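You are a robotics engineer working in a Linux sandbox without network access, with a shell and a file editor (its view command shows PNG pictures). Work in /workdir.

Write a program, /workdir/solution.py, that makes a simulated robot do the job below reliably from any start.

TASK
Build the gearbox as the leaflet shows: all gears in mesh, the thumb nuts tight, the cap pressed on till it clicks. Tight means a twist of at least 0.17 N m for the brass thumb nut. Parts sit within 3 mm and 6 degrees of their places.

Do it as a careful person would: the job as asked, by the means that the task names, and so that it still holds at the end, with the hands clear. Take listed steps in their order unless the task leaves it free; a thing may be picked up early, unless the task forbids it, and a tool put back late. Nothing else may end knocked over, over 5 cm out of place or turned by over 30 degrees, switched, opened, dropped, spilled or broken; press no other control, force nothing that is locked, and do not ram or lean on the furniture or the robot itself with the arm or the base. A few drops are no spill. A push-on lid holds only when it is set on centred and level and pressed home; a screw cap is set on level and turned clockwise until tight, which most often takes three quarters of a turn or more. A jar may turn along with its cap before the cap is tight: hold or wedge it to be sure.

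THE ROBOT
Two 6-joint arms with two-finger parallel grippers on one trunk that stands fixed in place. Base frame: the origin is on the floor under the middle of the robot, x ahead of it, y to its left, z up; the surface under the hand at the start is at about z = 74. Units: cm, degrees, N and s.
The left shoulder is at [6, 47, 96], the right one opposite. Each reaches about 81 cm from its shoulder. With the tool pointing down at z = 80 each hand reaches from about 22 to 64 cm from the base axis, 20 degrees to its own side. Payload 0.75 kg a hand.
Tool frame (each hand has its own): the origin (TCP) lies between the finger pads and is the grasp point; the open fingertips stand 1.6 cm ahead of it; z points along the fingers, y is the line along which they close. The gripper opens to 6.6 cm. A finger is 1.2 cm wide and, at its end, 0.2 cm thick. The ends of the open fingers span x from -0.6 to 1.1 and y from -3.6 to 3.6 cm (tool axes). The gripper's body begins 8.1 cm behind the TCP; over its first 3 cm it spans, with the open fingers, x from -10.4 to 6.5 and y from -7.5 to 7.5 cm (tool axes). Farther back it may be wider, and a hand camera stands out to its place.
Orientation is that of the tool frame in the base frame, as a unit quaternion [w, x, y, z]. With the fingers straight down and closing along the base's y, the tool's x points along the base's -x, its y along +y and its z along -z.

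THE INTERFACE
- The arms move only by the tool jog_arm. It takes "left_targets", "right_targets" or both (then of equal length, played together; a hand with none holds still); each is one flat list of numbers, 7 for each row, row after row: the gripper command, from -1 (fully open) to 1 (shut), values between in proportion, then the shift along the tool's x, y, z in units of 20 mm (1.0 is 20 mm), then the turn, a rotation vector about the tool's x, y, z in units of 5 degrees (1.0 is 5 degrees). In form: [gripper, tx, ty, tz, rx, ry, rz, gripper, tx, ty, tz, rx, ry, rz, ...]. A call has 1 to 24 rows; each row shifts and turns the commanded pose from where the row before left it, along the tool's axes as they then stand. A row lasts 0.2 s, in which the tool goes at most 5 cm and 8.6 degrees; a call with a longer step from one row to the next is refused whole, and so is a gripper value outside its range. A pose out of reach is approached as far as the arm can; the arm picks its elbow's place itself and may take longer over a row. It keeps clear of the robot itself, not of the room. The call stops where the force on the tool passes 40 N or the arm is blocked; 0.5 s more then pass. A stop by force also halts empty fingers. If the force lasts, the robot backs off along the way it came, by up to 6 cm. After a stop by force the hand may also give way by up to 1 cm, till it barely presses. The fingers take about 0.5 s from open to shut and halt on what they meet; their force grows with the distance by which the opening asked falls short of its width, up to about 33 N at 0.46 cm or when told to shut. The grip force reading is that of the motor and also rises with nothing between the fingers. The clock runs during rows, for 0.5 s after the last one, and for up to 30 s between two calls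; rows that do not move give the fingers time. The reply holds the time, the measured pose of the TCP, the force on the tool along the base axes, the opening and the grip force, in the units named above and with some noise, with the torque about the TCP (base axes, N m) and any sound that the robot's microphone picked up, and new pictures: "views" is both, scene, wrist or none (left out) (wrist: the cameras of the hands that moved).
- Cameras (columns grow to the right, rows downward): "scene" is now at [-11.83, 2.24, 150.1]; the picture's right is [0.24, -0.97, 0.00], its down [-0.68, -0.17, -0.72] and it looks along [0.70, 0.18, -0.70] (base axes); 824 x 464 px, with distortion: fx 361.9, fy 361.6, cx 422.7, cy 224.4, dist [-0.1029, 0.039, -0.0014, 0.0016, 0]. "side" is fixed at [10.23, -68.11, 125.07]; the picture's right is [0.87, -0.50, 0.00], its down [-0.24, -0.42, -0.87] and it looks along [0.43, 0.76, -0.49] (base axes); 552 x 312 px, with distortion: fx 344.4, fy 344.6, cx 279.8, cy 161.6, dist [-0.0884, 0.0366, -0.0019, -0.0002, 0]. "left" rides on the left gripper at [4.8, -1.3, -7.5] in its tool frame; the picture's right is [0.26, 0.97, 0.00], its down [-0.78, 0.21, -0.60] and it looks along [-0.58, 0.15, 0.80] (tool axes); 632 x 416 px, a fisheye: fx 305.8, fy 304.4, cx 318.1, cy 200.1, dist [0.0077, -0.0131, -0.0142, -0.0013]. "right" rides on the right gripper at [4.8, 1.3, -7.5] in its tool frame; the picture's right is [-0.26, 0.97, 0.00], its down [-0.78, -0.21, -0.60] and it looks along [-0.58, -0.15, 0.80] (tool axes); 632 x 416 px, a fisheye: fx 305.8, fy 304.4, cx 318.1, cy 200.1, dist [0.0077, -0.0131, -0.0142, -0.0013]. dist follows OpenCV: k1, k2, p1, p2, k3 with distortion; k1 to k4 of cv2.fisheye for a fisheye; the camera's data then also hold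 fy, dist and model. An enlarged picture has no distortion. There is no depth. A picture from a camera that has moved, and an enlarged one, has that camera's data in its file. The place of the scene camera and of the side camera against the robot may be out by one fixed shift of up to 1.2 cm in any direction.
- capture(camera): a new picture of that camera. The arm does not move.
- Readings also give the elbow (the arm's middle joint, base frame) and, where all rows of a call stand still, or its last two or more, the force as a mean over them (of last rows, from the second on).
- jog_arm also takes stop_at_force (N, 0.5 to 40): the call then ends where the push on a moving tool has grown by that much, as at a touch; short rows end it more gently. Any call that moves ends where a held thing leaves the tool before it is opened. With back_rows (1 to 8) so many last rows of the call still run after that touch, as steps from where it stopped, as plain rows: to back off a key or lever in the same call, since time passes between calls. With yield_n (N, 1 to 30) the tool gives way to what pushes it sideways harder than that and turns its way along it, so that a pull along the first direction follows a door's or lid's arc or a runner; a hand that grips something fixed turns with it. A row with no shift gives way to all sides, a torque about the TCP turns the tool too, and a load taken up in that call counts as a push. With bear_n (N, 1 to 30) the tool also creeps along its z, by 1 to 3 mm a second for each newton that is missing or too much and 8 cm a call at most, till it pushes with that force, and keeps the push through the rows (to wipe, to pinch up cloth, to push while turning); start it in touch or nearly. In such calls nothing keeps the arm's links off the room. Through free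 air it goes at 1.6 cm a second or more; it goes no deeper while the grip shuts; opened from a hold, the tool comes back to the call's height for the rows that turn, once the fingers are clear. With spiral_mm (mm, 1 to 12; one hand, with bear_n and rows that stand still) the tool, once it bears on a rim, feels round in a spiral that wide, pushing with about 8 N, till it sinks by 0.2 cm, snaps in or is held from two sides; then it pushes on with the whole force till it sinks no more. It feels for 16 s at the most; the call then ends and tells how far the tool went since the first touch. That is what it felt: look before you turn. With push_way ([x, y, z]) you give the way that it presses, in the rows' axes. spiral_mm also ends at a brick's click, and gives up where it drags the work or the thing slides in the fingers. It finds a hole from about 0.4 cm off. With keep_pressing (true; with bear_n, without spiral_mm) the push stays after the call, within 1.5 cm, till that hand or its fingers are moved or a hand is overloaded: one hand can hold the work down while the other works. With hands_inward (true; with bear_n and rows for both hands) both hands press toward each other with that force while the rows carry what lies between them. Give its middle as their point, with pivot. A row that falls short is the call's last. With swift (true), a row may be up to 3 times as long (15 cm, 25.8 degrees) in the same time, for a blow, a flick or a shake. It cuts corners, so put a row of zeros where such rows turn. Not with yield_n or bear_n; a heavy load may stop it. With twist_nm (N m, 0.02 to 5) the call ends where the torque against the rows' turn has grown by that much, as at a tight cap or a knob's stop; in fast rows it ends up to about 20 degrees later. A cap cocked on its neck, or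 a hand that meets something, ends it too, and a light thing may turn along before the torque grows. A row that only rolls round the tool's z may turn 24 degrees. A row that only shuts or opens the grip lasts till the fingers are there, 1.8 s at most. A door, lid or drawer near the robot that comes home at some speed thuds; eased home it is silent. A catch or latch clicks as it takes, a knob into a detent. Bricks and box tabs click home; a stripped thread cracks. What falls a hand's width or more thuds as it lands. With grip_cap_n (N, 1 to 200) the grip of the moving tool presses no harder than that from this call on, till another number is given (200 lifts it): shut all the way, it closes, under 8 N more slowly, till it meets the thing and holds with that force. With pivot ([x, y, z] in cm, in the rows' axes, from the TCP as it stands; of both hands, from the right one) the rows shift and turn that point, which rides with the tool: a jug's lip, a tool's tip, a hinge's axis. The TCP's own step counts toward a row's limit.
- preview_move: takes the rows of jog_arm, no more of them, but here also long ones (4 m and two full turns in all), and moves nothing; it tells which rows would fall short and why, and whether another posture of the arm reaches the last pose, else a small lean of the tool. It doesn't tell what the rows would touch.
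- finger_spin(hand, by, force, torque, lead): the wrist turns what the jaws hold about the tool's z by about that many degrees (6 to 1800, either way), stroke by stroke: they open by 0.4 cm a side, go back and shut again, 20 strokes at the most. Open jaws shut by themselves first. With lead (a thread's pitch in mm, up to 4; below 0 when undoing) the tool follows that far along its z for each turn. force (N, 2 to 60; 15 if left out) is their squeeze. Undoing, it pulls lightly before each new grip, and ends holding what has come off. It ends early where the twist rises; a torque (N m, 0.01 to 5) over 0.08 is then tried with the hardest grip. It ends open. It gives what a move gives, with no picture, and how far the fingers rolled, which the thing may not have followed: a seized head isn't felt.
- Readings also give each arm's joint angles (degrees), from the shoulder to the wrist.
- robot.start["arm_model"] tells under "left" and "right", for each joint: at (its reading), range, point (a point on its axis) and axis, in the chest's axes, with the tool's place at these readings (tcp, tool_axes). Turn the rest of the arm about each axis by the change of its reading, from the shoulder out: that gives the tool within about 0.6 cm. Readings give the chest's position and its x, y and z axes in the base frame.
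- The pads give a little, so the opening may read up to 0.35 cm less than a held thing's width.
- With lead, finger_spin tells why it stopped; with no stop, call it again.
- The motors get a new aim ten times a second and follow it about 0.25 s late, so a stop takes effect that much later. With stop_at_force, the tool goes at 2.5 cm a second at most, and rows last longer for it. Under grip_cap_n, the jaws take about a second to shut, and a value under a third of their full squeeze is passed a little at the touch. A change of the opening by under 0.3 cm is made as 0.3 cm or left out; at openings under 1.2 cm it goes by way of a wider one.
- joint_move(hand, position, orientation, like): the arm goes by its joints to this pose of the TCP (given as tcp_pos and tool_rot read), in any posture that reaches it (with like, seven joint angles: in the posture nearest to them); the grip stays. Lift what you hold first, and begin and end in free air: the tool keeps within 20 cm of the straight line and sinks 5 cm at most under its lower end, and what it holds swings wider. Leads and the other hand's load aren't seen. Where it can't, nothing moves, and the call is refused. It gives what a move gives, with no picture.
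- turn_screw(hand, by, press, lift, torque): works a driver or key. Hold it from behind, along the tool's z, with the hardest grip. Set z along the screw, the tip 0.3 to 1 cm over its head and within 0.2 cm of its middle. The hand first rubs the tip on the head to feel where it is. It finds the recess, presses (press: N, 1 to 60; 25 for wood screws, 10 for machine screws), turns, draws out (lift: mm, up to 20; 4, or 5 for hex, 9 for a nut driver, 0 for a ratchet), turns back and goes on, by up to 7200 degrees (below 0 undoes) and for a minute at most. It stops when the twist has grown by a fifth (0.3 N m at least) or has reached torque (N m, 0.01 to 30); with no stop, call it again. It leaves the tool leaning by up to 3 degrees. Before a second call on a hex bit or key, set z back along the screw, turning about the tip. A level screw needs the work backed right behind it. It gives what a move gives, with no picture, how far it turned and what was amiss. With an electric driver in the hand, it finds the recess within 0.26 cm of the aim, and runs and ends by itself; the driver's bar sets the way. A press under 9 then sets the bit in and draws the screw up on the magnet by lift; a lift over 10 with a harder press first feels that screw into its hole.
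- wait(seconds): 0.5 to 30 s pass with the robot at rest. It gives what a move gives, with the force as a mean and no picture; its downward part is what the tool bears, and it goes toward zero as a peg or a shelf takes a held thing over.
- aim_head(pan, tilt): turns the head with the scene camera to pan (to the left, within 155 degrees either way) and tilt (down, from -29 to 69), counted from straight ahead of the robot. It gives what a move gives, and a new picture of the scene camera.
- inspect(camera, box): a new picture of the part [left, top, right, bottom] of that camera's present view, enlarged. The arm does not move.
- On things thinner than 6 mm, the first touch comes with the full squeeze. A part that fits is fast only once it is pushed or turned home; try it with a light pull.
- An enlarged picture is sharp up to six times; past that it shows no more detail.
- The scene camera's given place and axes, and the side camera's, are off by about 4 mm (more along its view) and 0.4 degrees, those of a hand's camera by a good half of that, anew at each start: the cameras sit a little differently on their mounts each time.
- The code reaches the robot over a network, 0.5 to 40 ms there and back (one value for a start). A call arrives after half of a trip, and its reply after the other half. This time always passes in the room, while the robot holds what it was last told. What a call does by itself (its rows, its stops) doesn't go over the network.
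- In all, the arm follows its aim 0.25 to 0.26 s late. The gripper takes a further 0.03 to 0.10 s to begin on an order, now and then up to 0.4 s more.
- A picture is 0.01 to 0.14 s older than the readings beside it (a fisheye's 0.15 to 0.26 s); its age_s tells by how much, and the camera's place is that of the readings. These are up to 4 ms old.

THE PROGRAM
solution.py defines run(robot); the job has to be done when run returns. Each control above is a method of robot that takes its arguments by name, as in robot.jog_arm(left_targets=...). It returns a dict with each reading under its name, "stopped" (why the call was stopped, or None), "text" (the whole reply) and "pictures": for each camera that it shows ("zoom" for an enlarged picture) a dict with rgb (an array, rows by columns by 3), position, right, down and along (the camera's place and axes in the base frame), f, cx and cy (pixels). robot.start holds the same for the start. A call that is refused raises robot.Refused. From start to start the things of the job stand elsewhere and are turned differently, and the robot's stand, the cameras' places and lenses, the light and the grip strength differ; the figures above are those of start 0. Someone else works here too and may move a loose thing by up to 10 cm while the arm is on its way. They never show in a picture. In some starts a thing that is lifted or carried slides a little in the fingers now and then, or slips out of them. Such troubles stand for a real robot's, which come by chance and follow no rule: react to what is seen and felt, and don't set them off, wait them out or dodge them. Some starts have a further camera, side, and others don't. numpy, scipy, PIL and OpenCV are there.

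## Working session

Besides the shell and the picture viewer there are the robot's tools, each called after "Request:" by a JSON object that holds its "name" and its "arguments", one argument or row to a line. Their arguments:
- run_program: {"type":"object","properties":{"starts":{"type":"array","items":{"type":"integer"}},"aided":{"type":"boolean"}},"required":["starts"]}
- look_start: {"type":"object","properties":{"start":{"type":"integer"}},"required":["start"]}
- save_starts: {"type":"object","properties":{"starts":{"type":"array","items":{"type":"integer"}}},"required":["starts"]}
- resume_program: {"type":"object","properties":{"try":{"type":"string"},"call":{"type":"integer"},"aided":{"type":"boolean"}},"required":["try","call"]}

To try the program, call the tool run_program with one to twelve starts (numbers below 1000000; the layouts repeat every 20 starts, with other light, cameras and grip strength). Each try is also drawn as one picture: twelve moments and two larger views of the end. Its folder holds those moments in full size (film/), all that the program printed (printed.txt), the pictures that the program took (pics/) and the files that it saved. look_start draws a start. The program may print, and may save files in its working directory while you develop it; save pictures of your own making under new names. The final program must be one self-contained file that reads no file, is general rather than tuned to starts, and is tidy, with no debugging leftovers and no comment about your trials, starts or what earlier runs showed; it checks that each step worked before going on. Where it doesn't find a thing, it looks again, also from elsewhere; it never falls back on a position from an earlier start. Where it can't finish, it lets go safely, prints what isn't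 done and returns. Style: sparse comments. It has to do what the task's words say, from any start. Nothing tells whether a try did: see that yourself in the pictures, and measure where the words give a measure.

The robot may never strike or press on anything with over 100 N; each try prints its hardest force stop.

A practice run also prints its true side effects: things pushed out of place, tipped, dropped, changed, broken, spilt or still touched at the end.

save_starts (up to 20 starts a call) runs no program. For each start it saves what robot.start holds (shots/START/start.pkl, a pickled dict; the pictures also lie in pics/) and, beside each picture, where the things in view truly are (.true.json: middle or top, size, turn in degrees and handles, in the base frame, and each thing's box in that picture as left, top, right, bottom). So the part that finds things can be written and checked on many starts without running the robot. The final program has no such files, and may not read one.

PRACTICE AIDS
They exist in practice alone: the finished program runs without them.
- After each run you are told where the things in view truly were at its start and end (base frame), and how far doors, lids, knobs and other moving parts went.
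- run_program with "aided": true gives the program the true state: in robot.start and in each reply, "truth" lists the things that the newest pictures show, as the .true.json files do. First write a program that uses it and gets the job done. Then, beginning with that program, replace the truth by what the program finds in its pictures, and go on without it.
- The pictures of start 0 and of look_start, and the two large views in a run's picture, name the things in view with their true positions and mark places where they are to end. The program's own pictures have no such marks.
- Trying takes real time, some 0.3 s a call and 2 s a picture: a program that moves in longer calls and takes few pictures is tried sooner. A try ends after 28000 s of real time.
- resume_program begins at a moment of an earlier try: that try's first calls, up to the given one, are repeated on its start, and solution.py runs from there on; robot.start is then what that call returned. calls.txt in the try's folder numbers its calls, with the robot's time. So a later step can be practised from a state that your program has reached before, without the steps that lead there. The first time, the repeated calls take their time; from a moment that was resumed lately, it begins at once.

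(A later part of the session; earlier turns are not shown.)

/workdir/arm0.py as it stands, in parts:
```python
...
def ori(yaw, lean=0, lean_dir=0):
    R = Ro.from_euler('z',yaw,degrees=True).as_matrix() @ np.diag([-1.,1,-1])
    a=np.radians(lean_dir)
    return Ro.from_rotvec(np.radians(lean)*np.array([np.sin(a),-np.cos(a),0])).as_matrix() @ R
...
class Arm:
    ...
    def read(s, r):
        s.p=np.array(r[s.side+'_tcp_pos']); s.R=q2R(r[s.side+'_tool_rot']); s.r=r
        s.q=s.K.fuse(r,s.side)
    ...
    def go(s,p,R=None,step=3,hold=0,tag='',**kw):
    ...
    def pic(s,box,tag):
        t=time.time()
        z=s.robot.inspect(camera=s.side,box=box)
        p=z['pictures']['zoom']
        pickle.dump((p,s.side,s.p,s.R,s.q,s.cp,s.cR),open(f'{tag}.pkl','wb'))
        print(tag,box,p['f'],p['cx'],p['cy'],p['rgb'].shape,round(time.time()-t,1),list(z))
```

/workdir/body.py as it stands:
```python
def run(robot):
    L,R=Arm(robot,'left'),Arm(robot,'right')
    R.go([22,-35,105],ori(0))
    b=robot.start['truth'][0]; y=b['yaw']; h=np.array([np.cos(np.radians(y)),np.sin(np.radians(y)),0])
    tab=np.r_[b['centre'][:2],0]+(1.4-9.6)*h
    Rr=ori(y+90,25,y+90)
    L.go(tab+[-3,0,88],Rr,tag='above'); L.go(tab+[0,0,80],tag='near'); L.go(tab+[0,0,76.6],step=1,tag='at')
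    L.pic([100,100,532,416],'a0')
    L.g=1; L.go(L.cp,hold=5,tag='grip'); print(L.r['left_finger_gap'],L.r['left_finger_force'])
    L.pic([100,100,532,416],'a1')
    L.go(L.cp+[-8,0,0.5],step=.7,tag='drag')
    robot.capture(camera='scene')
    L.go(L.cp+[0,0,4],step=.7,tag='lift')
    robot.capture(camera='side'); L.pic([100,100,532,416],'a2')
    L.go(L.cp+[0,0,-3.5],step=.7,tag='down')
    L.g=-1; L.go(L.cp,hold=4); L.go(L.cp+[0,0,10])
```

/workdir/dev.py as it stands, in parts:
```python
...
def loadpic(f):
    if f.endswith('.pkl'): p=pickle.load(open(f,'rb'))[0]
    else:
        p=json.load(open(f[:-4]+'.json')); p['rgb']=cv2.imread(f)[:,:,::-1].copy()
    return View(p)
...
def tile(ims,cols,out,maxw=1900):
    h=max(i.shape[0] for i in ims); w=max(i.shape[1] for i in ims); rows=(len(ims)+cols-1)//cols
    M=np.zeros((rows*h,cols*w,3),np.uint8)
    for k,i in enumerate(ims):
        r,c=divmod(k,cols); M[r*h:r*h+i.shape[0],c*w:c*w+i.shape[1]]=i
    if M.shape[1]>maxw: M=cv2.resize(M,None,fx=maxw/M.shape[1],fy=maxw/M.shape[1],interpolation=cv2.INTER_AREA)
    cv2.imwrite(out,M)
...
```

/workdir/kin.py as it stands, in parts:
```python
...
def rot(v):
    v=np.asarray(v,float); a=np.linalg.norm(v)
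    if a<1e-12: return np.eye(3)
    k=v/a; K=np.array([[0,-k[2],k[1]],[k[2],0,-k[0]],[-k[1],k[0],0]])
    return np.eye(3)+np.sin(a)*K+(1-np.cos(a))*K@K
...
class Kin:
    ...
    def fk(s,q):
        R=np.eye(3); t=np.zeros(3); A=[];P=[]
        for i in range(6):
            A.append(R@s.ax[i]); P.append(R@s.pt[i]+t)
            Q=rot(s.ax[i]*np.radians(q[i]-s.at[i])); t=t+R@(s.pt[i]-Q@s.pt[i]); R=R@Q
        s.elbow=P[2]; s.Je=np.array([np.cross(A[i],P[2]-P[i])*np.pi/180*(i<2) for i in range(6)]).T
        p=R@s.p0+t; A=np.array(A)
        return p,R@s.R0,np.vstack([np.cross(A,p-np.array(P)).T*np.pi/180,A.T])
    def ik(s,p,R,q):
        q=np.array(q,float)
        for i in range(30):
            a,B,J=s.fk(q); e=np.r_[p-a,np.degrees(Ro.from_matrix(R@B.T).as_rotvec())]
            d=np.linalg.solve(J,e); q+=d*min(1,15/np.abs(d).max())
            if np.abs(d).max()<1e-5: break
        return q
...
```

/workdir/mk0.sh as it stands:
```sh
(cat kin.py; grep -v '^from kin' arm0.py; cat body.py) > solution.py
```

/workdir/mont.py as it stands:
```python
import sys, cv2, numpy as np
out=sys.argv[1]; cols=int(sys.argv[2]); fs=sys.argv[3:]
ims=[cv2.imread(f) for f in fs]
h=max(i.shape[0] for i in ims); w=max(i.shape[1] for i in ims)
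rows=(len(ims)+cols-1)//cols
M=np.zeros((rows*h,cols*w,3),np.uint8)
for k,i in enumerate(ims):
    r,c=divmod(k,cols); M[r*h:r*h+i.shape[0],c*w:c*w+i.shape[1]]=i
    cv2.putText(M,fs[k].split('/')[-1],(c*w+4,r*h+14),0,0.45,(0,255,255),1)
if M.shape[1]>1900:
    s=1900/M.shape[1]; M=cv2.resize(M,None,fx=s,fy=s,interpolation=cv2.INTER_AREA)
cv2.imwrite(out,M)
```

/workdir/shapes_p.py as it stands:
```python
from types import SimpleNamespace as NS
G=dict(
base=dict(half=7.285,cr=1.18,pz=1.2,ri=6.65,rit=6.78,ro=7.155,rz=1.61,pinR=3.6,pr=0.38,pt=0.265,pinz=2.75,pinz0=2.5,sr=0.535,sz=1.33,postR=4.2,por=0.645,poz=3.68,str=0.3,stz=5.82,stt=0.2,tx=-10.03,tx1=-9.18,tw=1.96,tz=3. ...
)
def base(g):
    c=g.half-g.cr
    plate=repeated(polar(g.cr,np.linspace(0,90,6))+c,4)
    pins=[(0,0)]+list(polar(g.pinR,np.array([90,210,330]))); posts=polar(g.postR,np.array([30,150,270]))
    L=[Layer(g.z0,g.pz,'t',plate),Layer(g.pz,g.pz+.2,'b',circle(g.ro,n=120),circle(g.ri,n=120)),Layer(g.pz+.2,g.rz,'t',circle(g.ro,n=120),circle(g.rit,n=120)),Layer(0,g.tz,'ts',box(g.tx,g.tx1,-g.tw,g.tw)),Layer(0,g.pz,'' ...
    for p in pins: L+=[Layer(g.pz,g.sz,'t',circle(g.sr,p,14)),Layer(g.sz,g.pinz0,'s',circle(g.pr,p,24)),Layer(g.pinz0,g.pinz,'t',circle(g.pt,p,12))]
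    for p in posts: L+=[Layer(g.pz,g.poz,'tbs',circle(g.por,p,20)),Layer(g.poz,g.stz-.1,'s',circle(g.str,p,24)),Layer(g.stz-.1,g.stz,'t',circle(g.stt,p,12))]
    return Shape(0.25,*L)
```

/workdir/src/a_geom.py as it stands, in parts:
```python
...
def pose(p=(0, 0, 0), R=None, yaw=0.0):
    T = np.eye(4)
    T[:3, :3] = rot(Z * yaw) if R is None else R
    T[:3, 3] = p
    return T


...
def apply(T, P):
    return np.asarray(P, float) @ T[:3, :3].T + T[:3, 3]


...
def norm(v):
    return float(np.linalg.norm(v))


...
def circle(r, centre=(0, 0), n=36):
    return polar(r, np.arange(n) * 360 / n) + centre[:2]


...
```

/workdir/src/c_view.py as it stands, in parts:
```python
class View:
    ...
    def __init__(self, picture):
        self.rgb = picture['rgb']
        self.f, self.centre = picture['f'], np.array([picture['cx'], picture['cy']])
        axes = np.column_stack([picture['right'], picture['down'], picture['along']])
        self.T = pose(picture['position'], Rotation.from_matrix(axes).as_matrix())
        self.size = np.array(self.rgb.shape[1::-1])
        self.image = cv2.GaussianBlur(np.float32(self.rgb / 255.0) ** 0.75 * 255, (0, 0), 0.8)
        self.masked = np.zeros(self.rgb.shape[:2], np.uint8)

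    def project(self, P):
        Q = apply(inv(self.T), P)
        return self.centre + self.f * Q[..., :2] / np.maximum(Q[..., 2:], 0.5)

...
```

View /workdir/runs/009_start0/film.png

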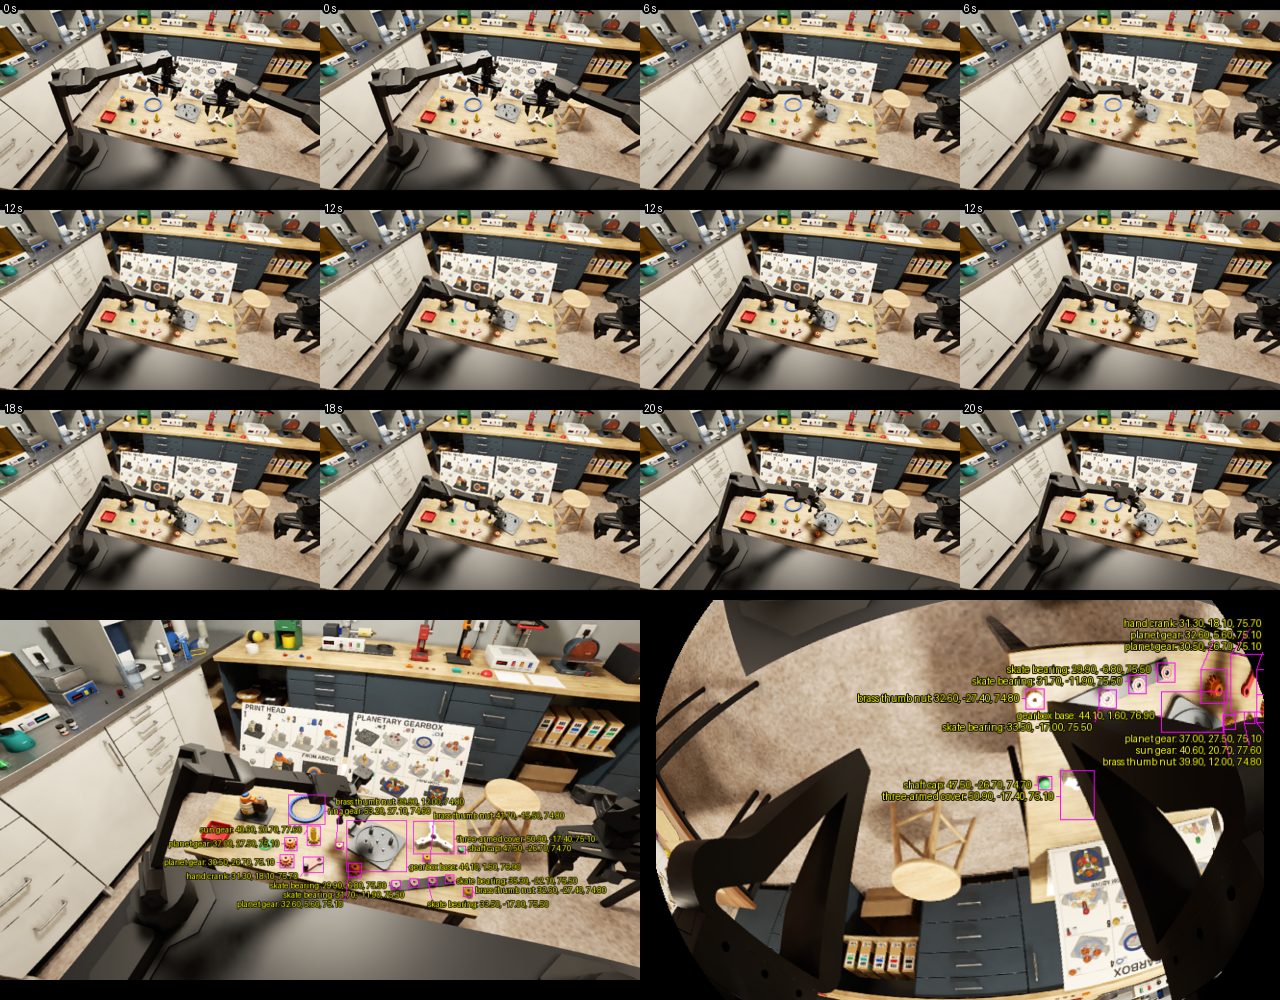

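```bash
cd /workdir; ls runs/009_start0/pics; python3 mont.py v/m1.png 3 runs/009_start0/pics/*zoom.png runs/009_start0/pics/0[01][1-9]_s*.png
```

```text
000_left.json
000_left.png
000_right.json
000_right.png
000_scene.json
000_scene.png
000_side.json
000_side.png
006_zoom.json
006_zoom.png
008_zoom.json
008_zoom.png
011_scene.json
011_scene.png
013_side.json
013_side.png
014_zoom.json
014_zoom.png
```

View /workdir/v/m1.png

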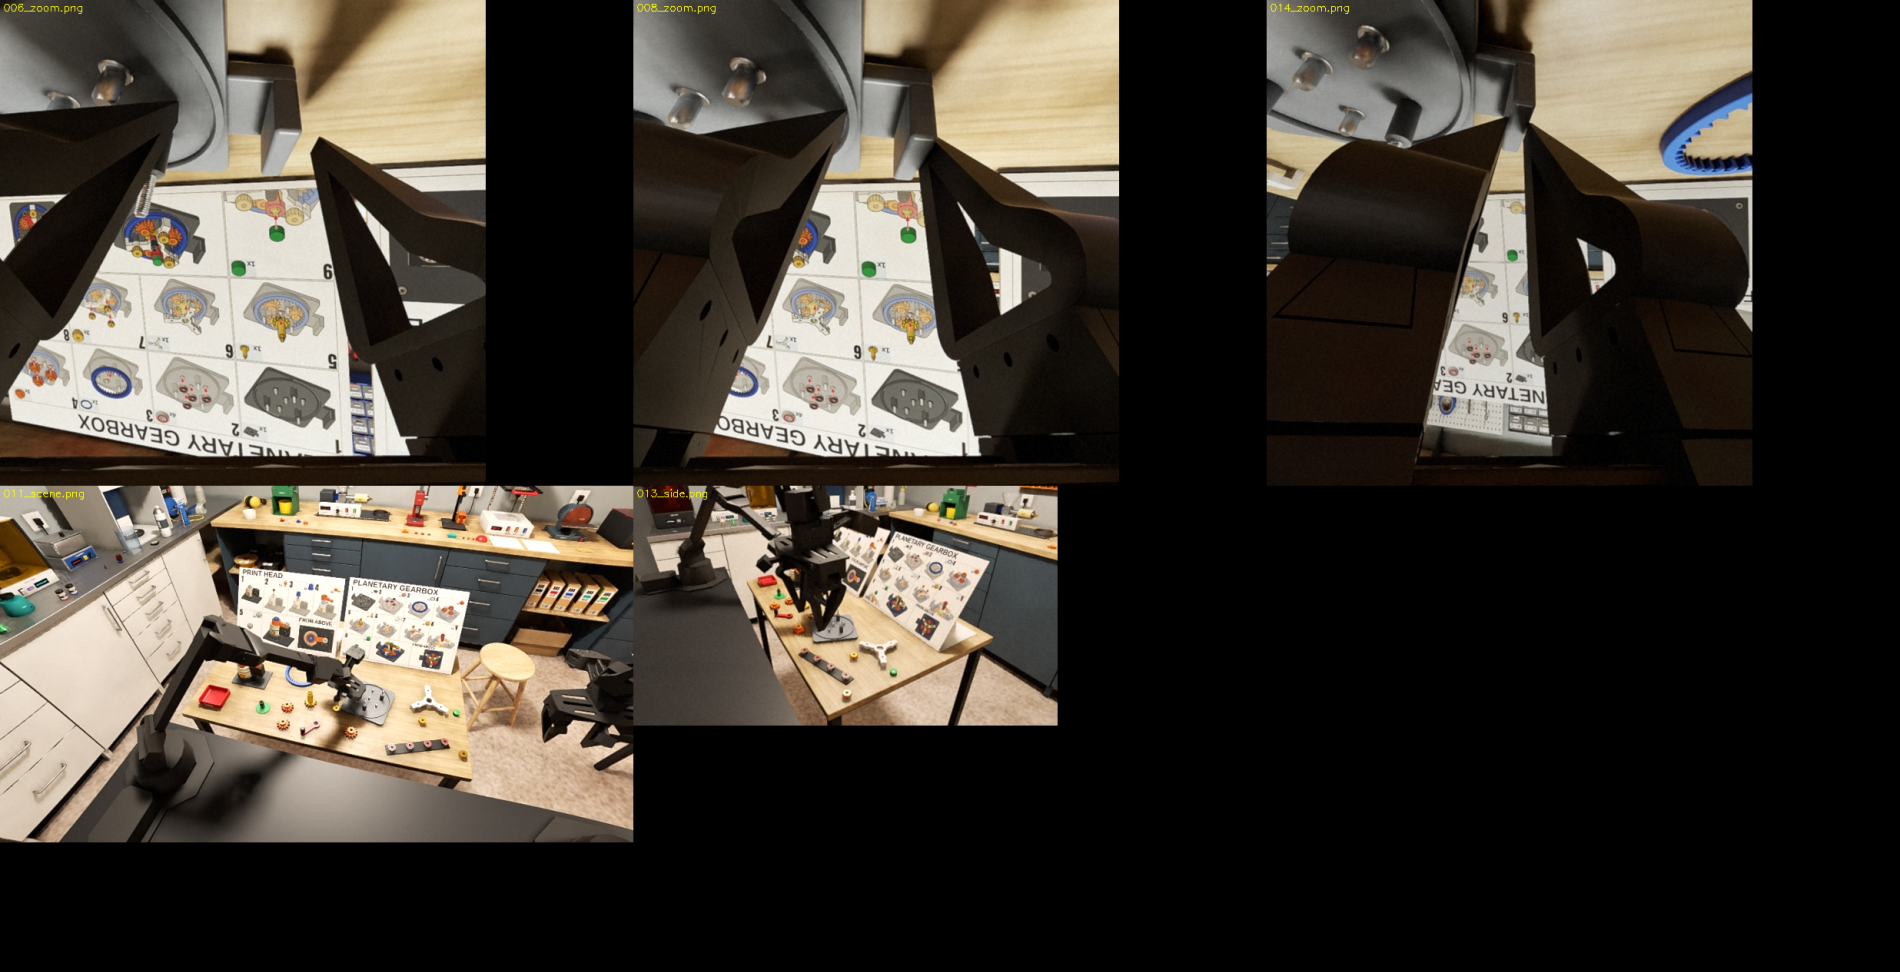

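```bash
cd /workdir
cat > t6.py <<'E'
from dev import *
ims=[]
S=4.6
def px(p): return (int((55-p[1])*S),int((85-p[0])*S))
for s in range(20):
    c=json.load(open(f'shots/{s}/pics/000_scene.json')); im=cv2.imread(f'shots/{s}/pics/000_scene.png')
    th={}
    for cam in ('scene','side','left','right'):
        f=f'shots/{s}/pics/000_{cam}.true.json'
        if os.path.exists(f):
            for t in json.load(open(f))['things']: th[tuple(t['centre'])]=t
    u,v=np.meshgrid(np.arange(int(100*S)),np.arange(int(70*S)))
    P=np.stack([85-v/S,55-u/S,0*u+74.],-1).reshape(-1,3)-c['position']
    Q=P@np.column_stack([c['right'],c['down'],c['along']])
    uv=cv2.projectPoints(Q,np.zeros(3),np.zeros(3),np.array([[c['f'],0,c['cx']],[0,c['fy'],c['cy']],[0,0,1]]),np.array(c['dist']))[0].reshape(*u.shape,2)
    o=cv2.remap(im,np.float32(uv),None,cv2.INTER_LINEAR)
    for t in th.values():
        col={'ge':(255,255,255),'sk':(0,0,255),'ri':(255,0,0),'pl':(0,128,255),'su':(0,255,255),'th':(255,255,0),'ha':(255,0,255),'br':(0,200,200),'sh':(0,255,0)}[t['name'][:2]]
        cv2.circle(o,px(t['centre']),int(t['size'][0]/2*S),col,2)
    for y in (47,-47):
        for r,col in ((54,(0,255,0)),(67,(0,0,255))): cv2.circle(o,px((6,y)),int(r*S),col,1)
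    cv2.putText(o,str(s),(5,20),0,.7,(0,255,255),2)
    ims.append(o)
tile(ims,4,'v/m1.png')
E
python3 t6.py
```

```text
(no output)
```

View /workdir/v/m1.png

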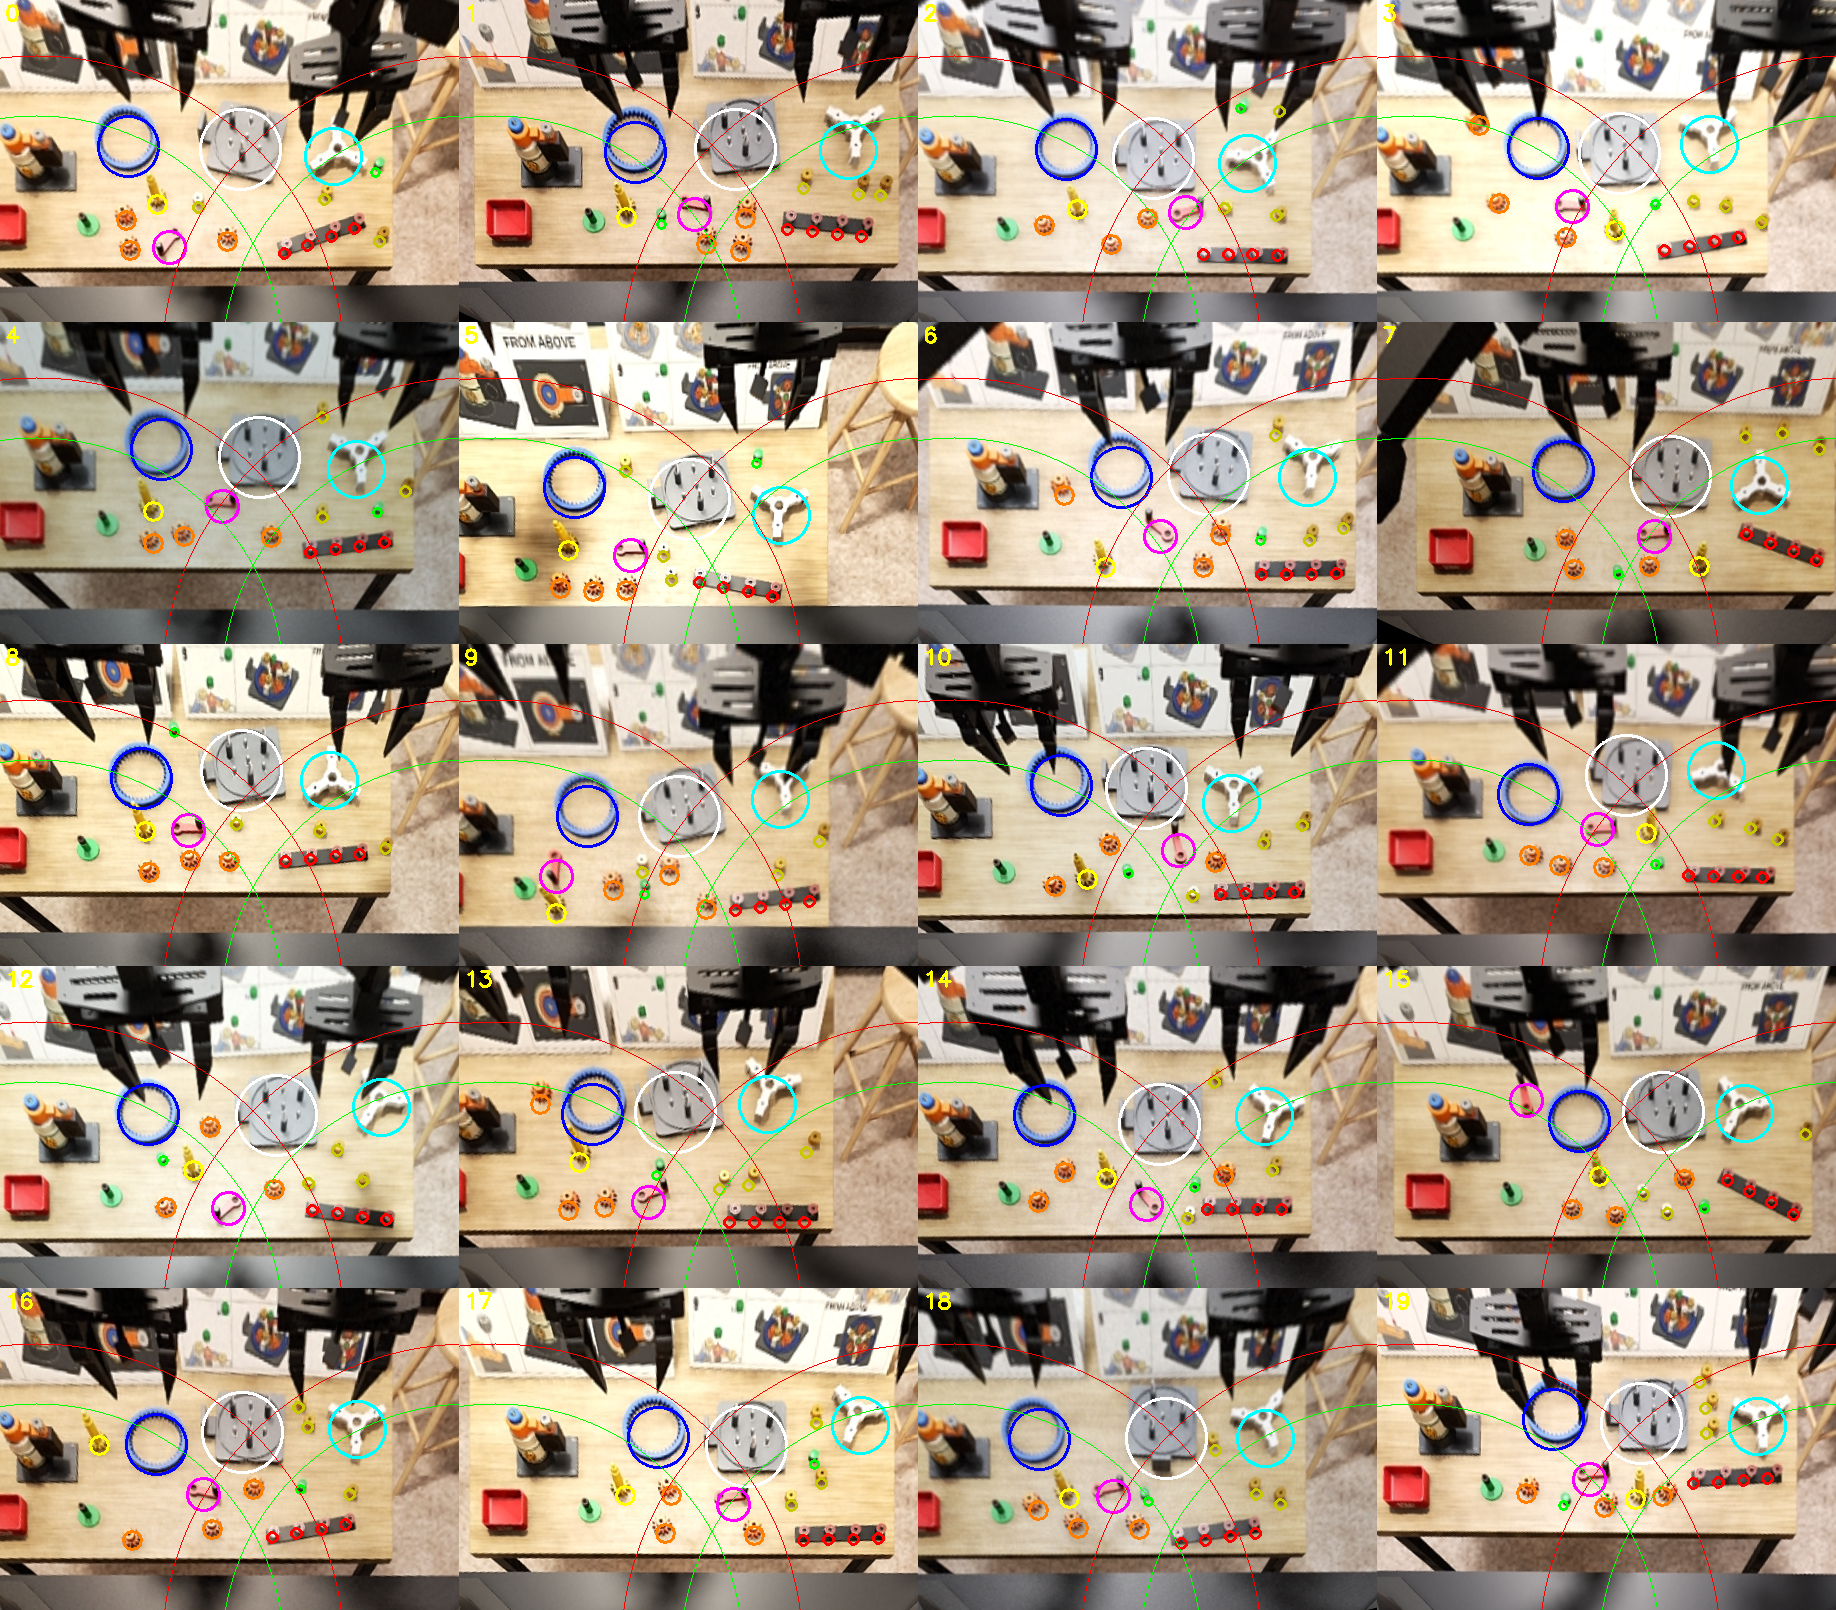

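```bash
cd /workdir; cat > body.py <<'E'
def run(robot):
    L,R=Arm(robot,'left'),Arm(robot,'right')
    L.go([22,35,105],ori(0))
    r=robot.aim_head(pan=0,tilt=45); c=r['pictures']['scene']; eye=np.array(c['position'])
    p=np.array([36.,5,100]); d=p-eye; d/=np.linalg.norm(d); z=np.array([0,1.,0]); z-=d*(z@d); z/=np.linalg.norm(z)
    dq=np.array([.72,.5,-.4,-1.98,-.6,-2.62])
    def shot(tag):
        Q=np.column_stack([c['right'],c['down'],c['along']]).T@(p-8*z-eye); u=c['cx']+c['f']*Q[0]/Q[2]; v=c['cy']+c['f']*Q[1]/Q[2]
        zz=robot.inspect(camera='scene',box=[int(u-110),int(v-62),int(u+110),int(v+62)])['pictures']['zoom']
        pickle.dump((zz,'right',R.p,R.R,R.q,R.cp,R.cR),open(f'{tag}.pkl','wb'))
    for k,a in enumerate((0,90,180,270)):
        Rr=rot(z*np.radians(a))@np.column_stack([-d,np.cross(z,-d),z])
        q=R.K.ik(p,Rr,[40,30,90,60,60,0])-dq; pp,Rr,_=R.K.fk(q)
        qq=Ro.from_matrix(Rr).as_quat()
        try: r=robot.joint_move(hand='right',position=[float(x) for x in pp],orientation=[float(qq[i]) for i in (3,0,1,2)])
        except robot.Refused as e: print(e); continue
        R.read(r); R.cp,R.cR=pp,Rr; print(R.q,R.p)
        R.g=-1; R.go(R.cp,hold=4); shot(f'g{k}o')
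        if k==0:
            R.pic([100,100,532,416],'ho')
            R.g=-.3; R.go(R.cp,hold=4); shot(f'g{k}h'); print(R.r['right_finger_gap']); R.pic([100,100,532,416],'hh')
            R.g=1; R.go(R.cp,hold=4); shot(f'g{k}c'); print(R.r['right_finger_gap']); R.pic([100,100,532,416],'hc')
E
sh mk0.sh
```

```text
(no output)
```

Request:
{"name": "run_program", "arguments": {
  "starts": [0]
}}

```text
start 0: the program ran to its end; ended at 26 s after 21 calls; force stops 0; side effects: none; picture: runs/010_start0/film.png
truly, at the start (base frame, cm): gearbox base middle [52.5, 2.8, 76.9], turned -104.0 degrees; skate bearing middle [29.9, -6.8, 75.5], turned -71.0 degrees; skate bearing middle [31.7, -11.9, 75.5], turned -71.0 degrees; skate bearing middle [33.5, -17.0, 75.5], turned -71.0 degrees; skate bearing middle [35.3, -22.1, 75.5], turned -71.0 degrees; ring gear middle [53.2, 27.1, 74.6], turned 171.0 degrees; planet gear middle [30.5, 26.7, 75.1], turned -82.0 degrees; planet gear middle [37.0, 27.5, 75.1], turned -81.0 degrees; planet gear middle [32.6, 5.6, 75.1], turned -35.0 degrees; sun gear middle [40.6, 20.7, 77.6], turned -95.0 degrees; three-armed cover middle [50.9, -17.4, 75.1], turned 94.0 degrees; hand crank middle [31.3, 18.1, 75.7], turned 144.0 degrees; brass thumb nut middle [39.9, 11.8, 74.8], turned -129.0 degrees; brass thumb nut middle [32.6, -27.4, 74.8], turned -22.0 degrees; brass thumb nut middle [41.7, -15.5, 74.8], turned 31.0 degrees; shaft cap middle [47.5, -26.7, 74.7], turned -155.0 degrees
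truly, at the end (base frame, cm): gearbox base middle [52.5, 2.8, 76.9], turned -104.0 degrees; skate bearing middle [29.9, -6.8, 75.5], turned -71.0 degrees; skate bearing middle [31.7, -11.9, 75.5], turned -71.0 degrees; skate bearing middle [33.5, -17.0, 75.5], turned -71.0 degrees; skate bearing middle [35.3, -22.1, 75.5], turned -71.0 degrees; ring gear middle [53.2, 27.1, 74.6], turned 171.0 degrees; planet gear middle [30.5, 26.7, 75.1], turned -82.0 degrees; planet gear middle [37.0, 27.5, 75.1], turned -81.0 degrees; planet gear middle [32.6, 5.6, 75.1], turned -35.0 degrees; sun gear middle [40.6, 20.7, 77.6], turned -95.0 degrees; three-armed cover middle [50.9, -17.4, 75.1], turned 94.0 degrees; hand crank middle [31.3, 18.1, 75.7], turned 144.0 degrees; brass thumb nut middle [39.9, 11.8, 74.8], turned -129.0 degrees; brass thumb nut middle [32.6, -27.4, 74.8], turned -22.0 degrees; brass thumb nut middle [41.7, -15.5, 74.8], turned 31.0 degrees; shaft cap middle [47.5, -26.7, 74.7], turned -155.0 degrees
[ 45.36  32.78  96.43 124.29  60.88  -0.01] [ 36.67   4.58 100.5 ]
ho [100, 100, 532, 416] 271.2 321.6 213.0 (632, 632, 3) 0.9 ['stopped', 'text', '0.89 times; it has an f, cx and cy of its own', 'pictures']
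4.3
hh [100, 100, 532, 416] 271.2 321.6 213.0 (632, 632, 3) 0.7 ['stopped', 'text', '0.89 times; it has an f, cx and cy of its own', 'pictures']
0.0
hc [100, 100, 532, 416] 271.2 321.6 213.0 (632, 632, 3) 0.8 ['stopped', 'text', '0.89 times; it has an f, cx and cy of its own', 'pictures']
[ 45.29  33.02  96.61 124.69  60.7   88.98] [ 36.83   4.5  100.18]
[ 45.4   32.69  97.28 -55.31 -60.09  -0.32] [36.7   4.41 99.92]
[ 45.31  32.98  97.07 -55.18 -60.62  89.24] [36.77  4.4  99.94]
```

```bash
cd /workdir; cat > t7.py <<'E'
from dev import *
ims=[]
for n in ['g0o','g0c','g1o','g2o']:
    p=pickle.load(open(f'runs/010_start0/{n}.pkl','rb'))[0]; im=np.uint8((p['rgb'][:,:,::-1]/255.)**.6*255).copy(); ims.append(im); print(p['f'],p['position'])
tile(ims,2,'v/m2.png')
E
python3 t7.py
```

```text
1322.3 [-11.64   0.01 149.96]
1322.3 [-11.64   0.01 149.96]
1322.3 [-11.64   0.01 149.96]
1322.3 [-11.64   0.01 149.96]
```

View /workdir/v/m2.png

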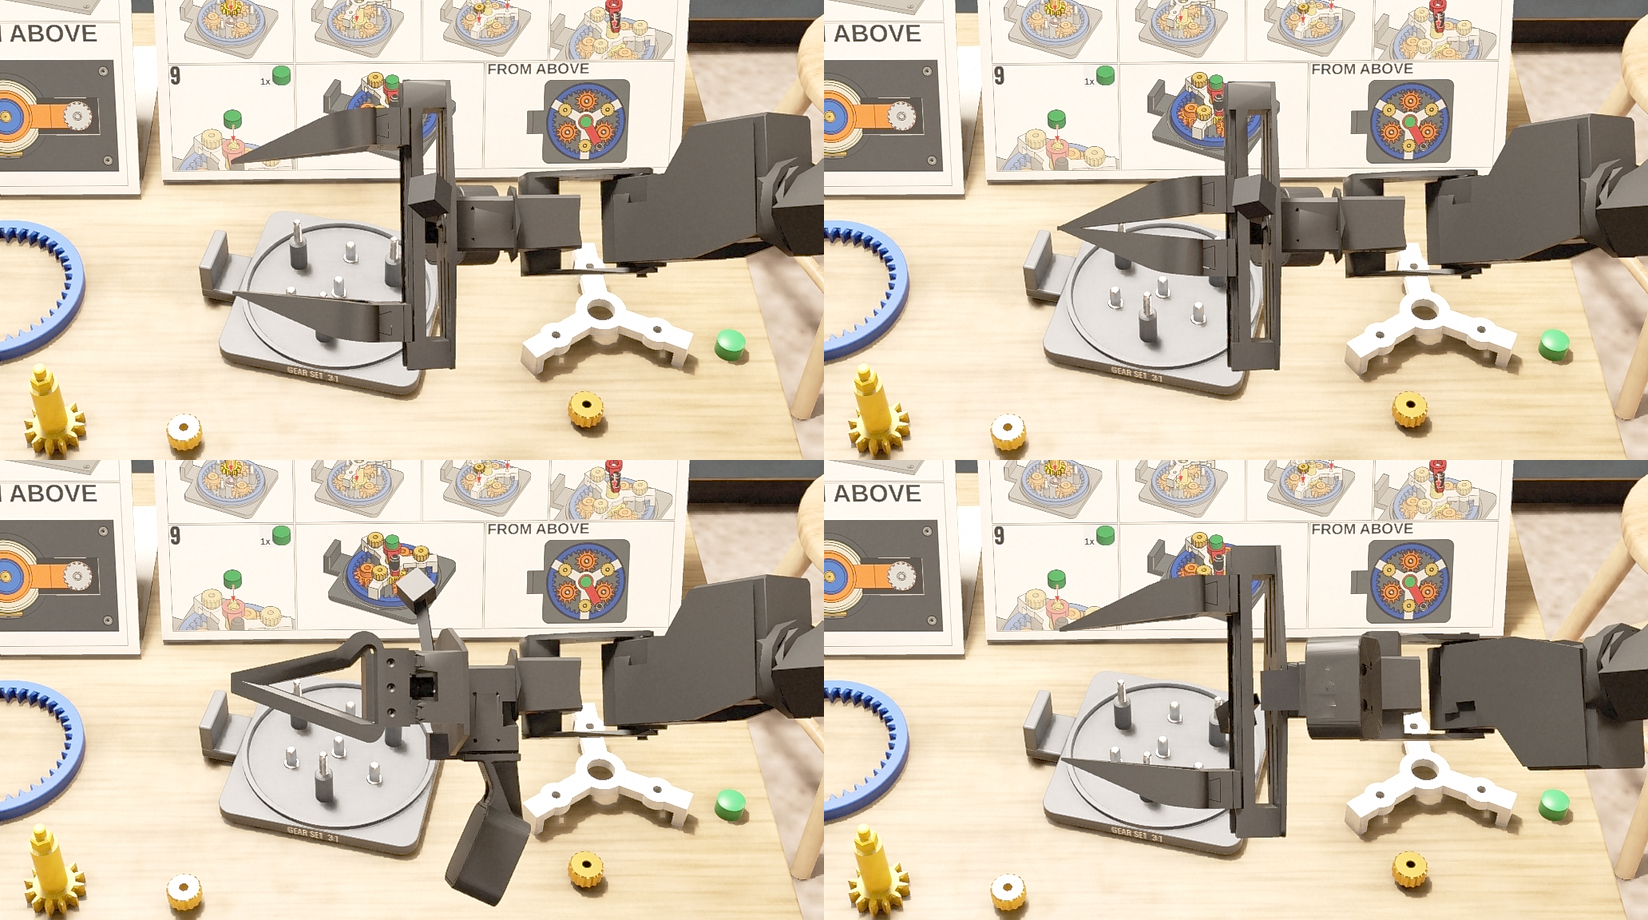

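```bash
cd /workdir; cat runs/008_start0/out.txt | head -24; cat > t7.py <<'E'
from dev import *
from kin import *
am=pickle.load(open('shots/0/start.pkl','rb'))['arm_model']; K=Kin(am['right'],np.array([0,0,96.]))
ims=[]
for n,ax in [('g0o',1),('g0c',1),('g1o',0)]:
    f=f'runs/010_start0/{n}.pkl'; v=loadpic(f); q=pickle.load(open(f,'rb'))[4]
    p,R,_=K.fk(q+np.array([.72,.5,-.4,-1.98,-.6,-2.62])); T=pose(p,R)
    s=60; u,w=np.meshgrid(np.arange(14*s)/s-3,np.arange(14*s)/s-7); P=np.zeros(u.shape+(3,)); P[...,2]=-u; P[...,ax]=w
    im=cv2.remap(np.uint8((v.rgb[:,:,::-1]/255.)**.6*255),np.float32(v.project(apply(T,P))),None,cv2.INTER_CUBIC)
    im[::s]=im[::s]//2+np.uint8([0,0,127]); im[:,::s]=im[:,::s]//2+np.uint8([0,0,127]); im[7*s]=(255,0,0); im[:,3*s]=(255,0,0)
    ims.append(im)
tile(ims,3,'v/m2.png')
tile([np.uint8((loadpic(f'runs/010_start0/{n}.pkl').rgb[:,:,::-1]/255.)**.5*255) for n in ('ho','hh','hc')],3,'v/m3.png')
E
python3 t7.py
```

```text
cat: runs/008_start0/out.txt: No such file or directory
```

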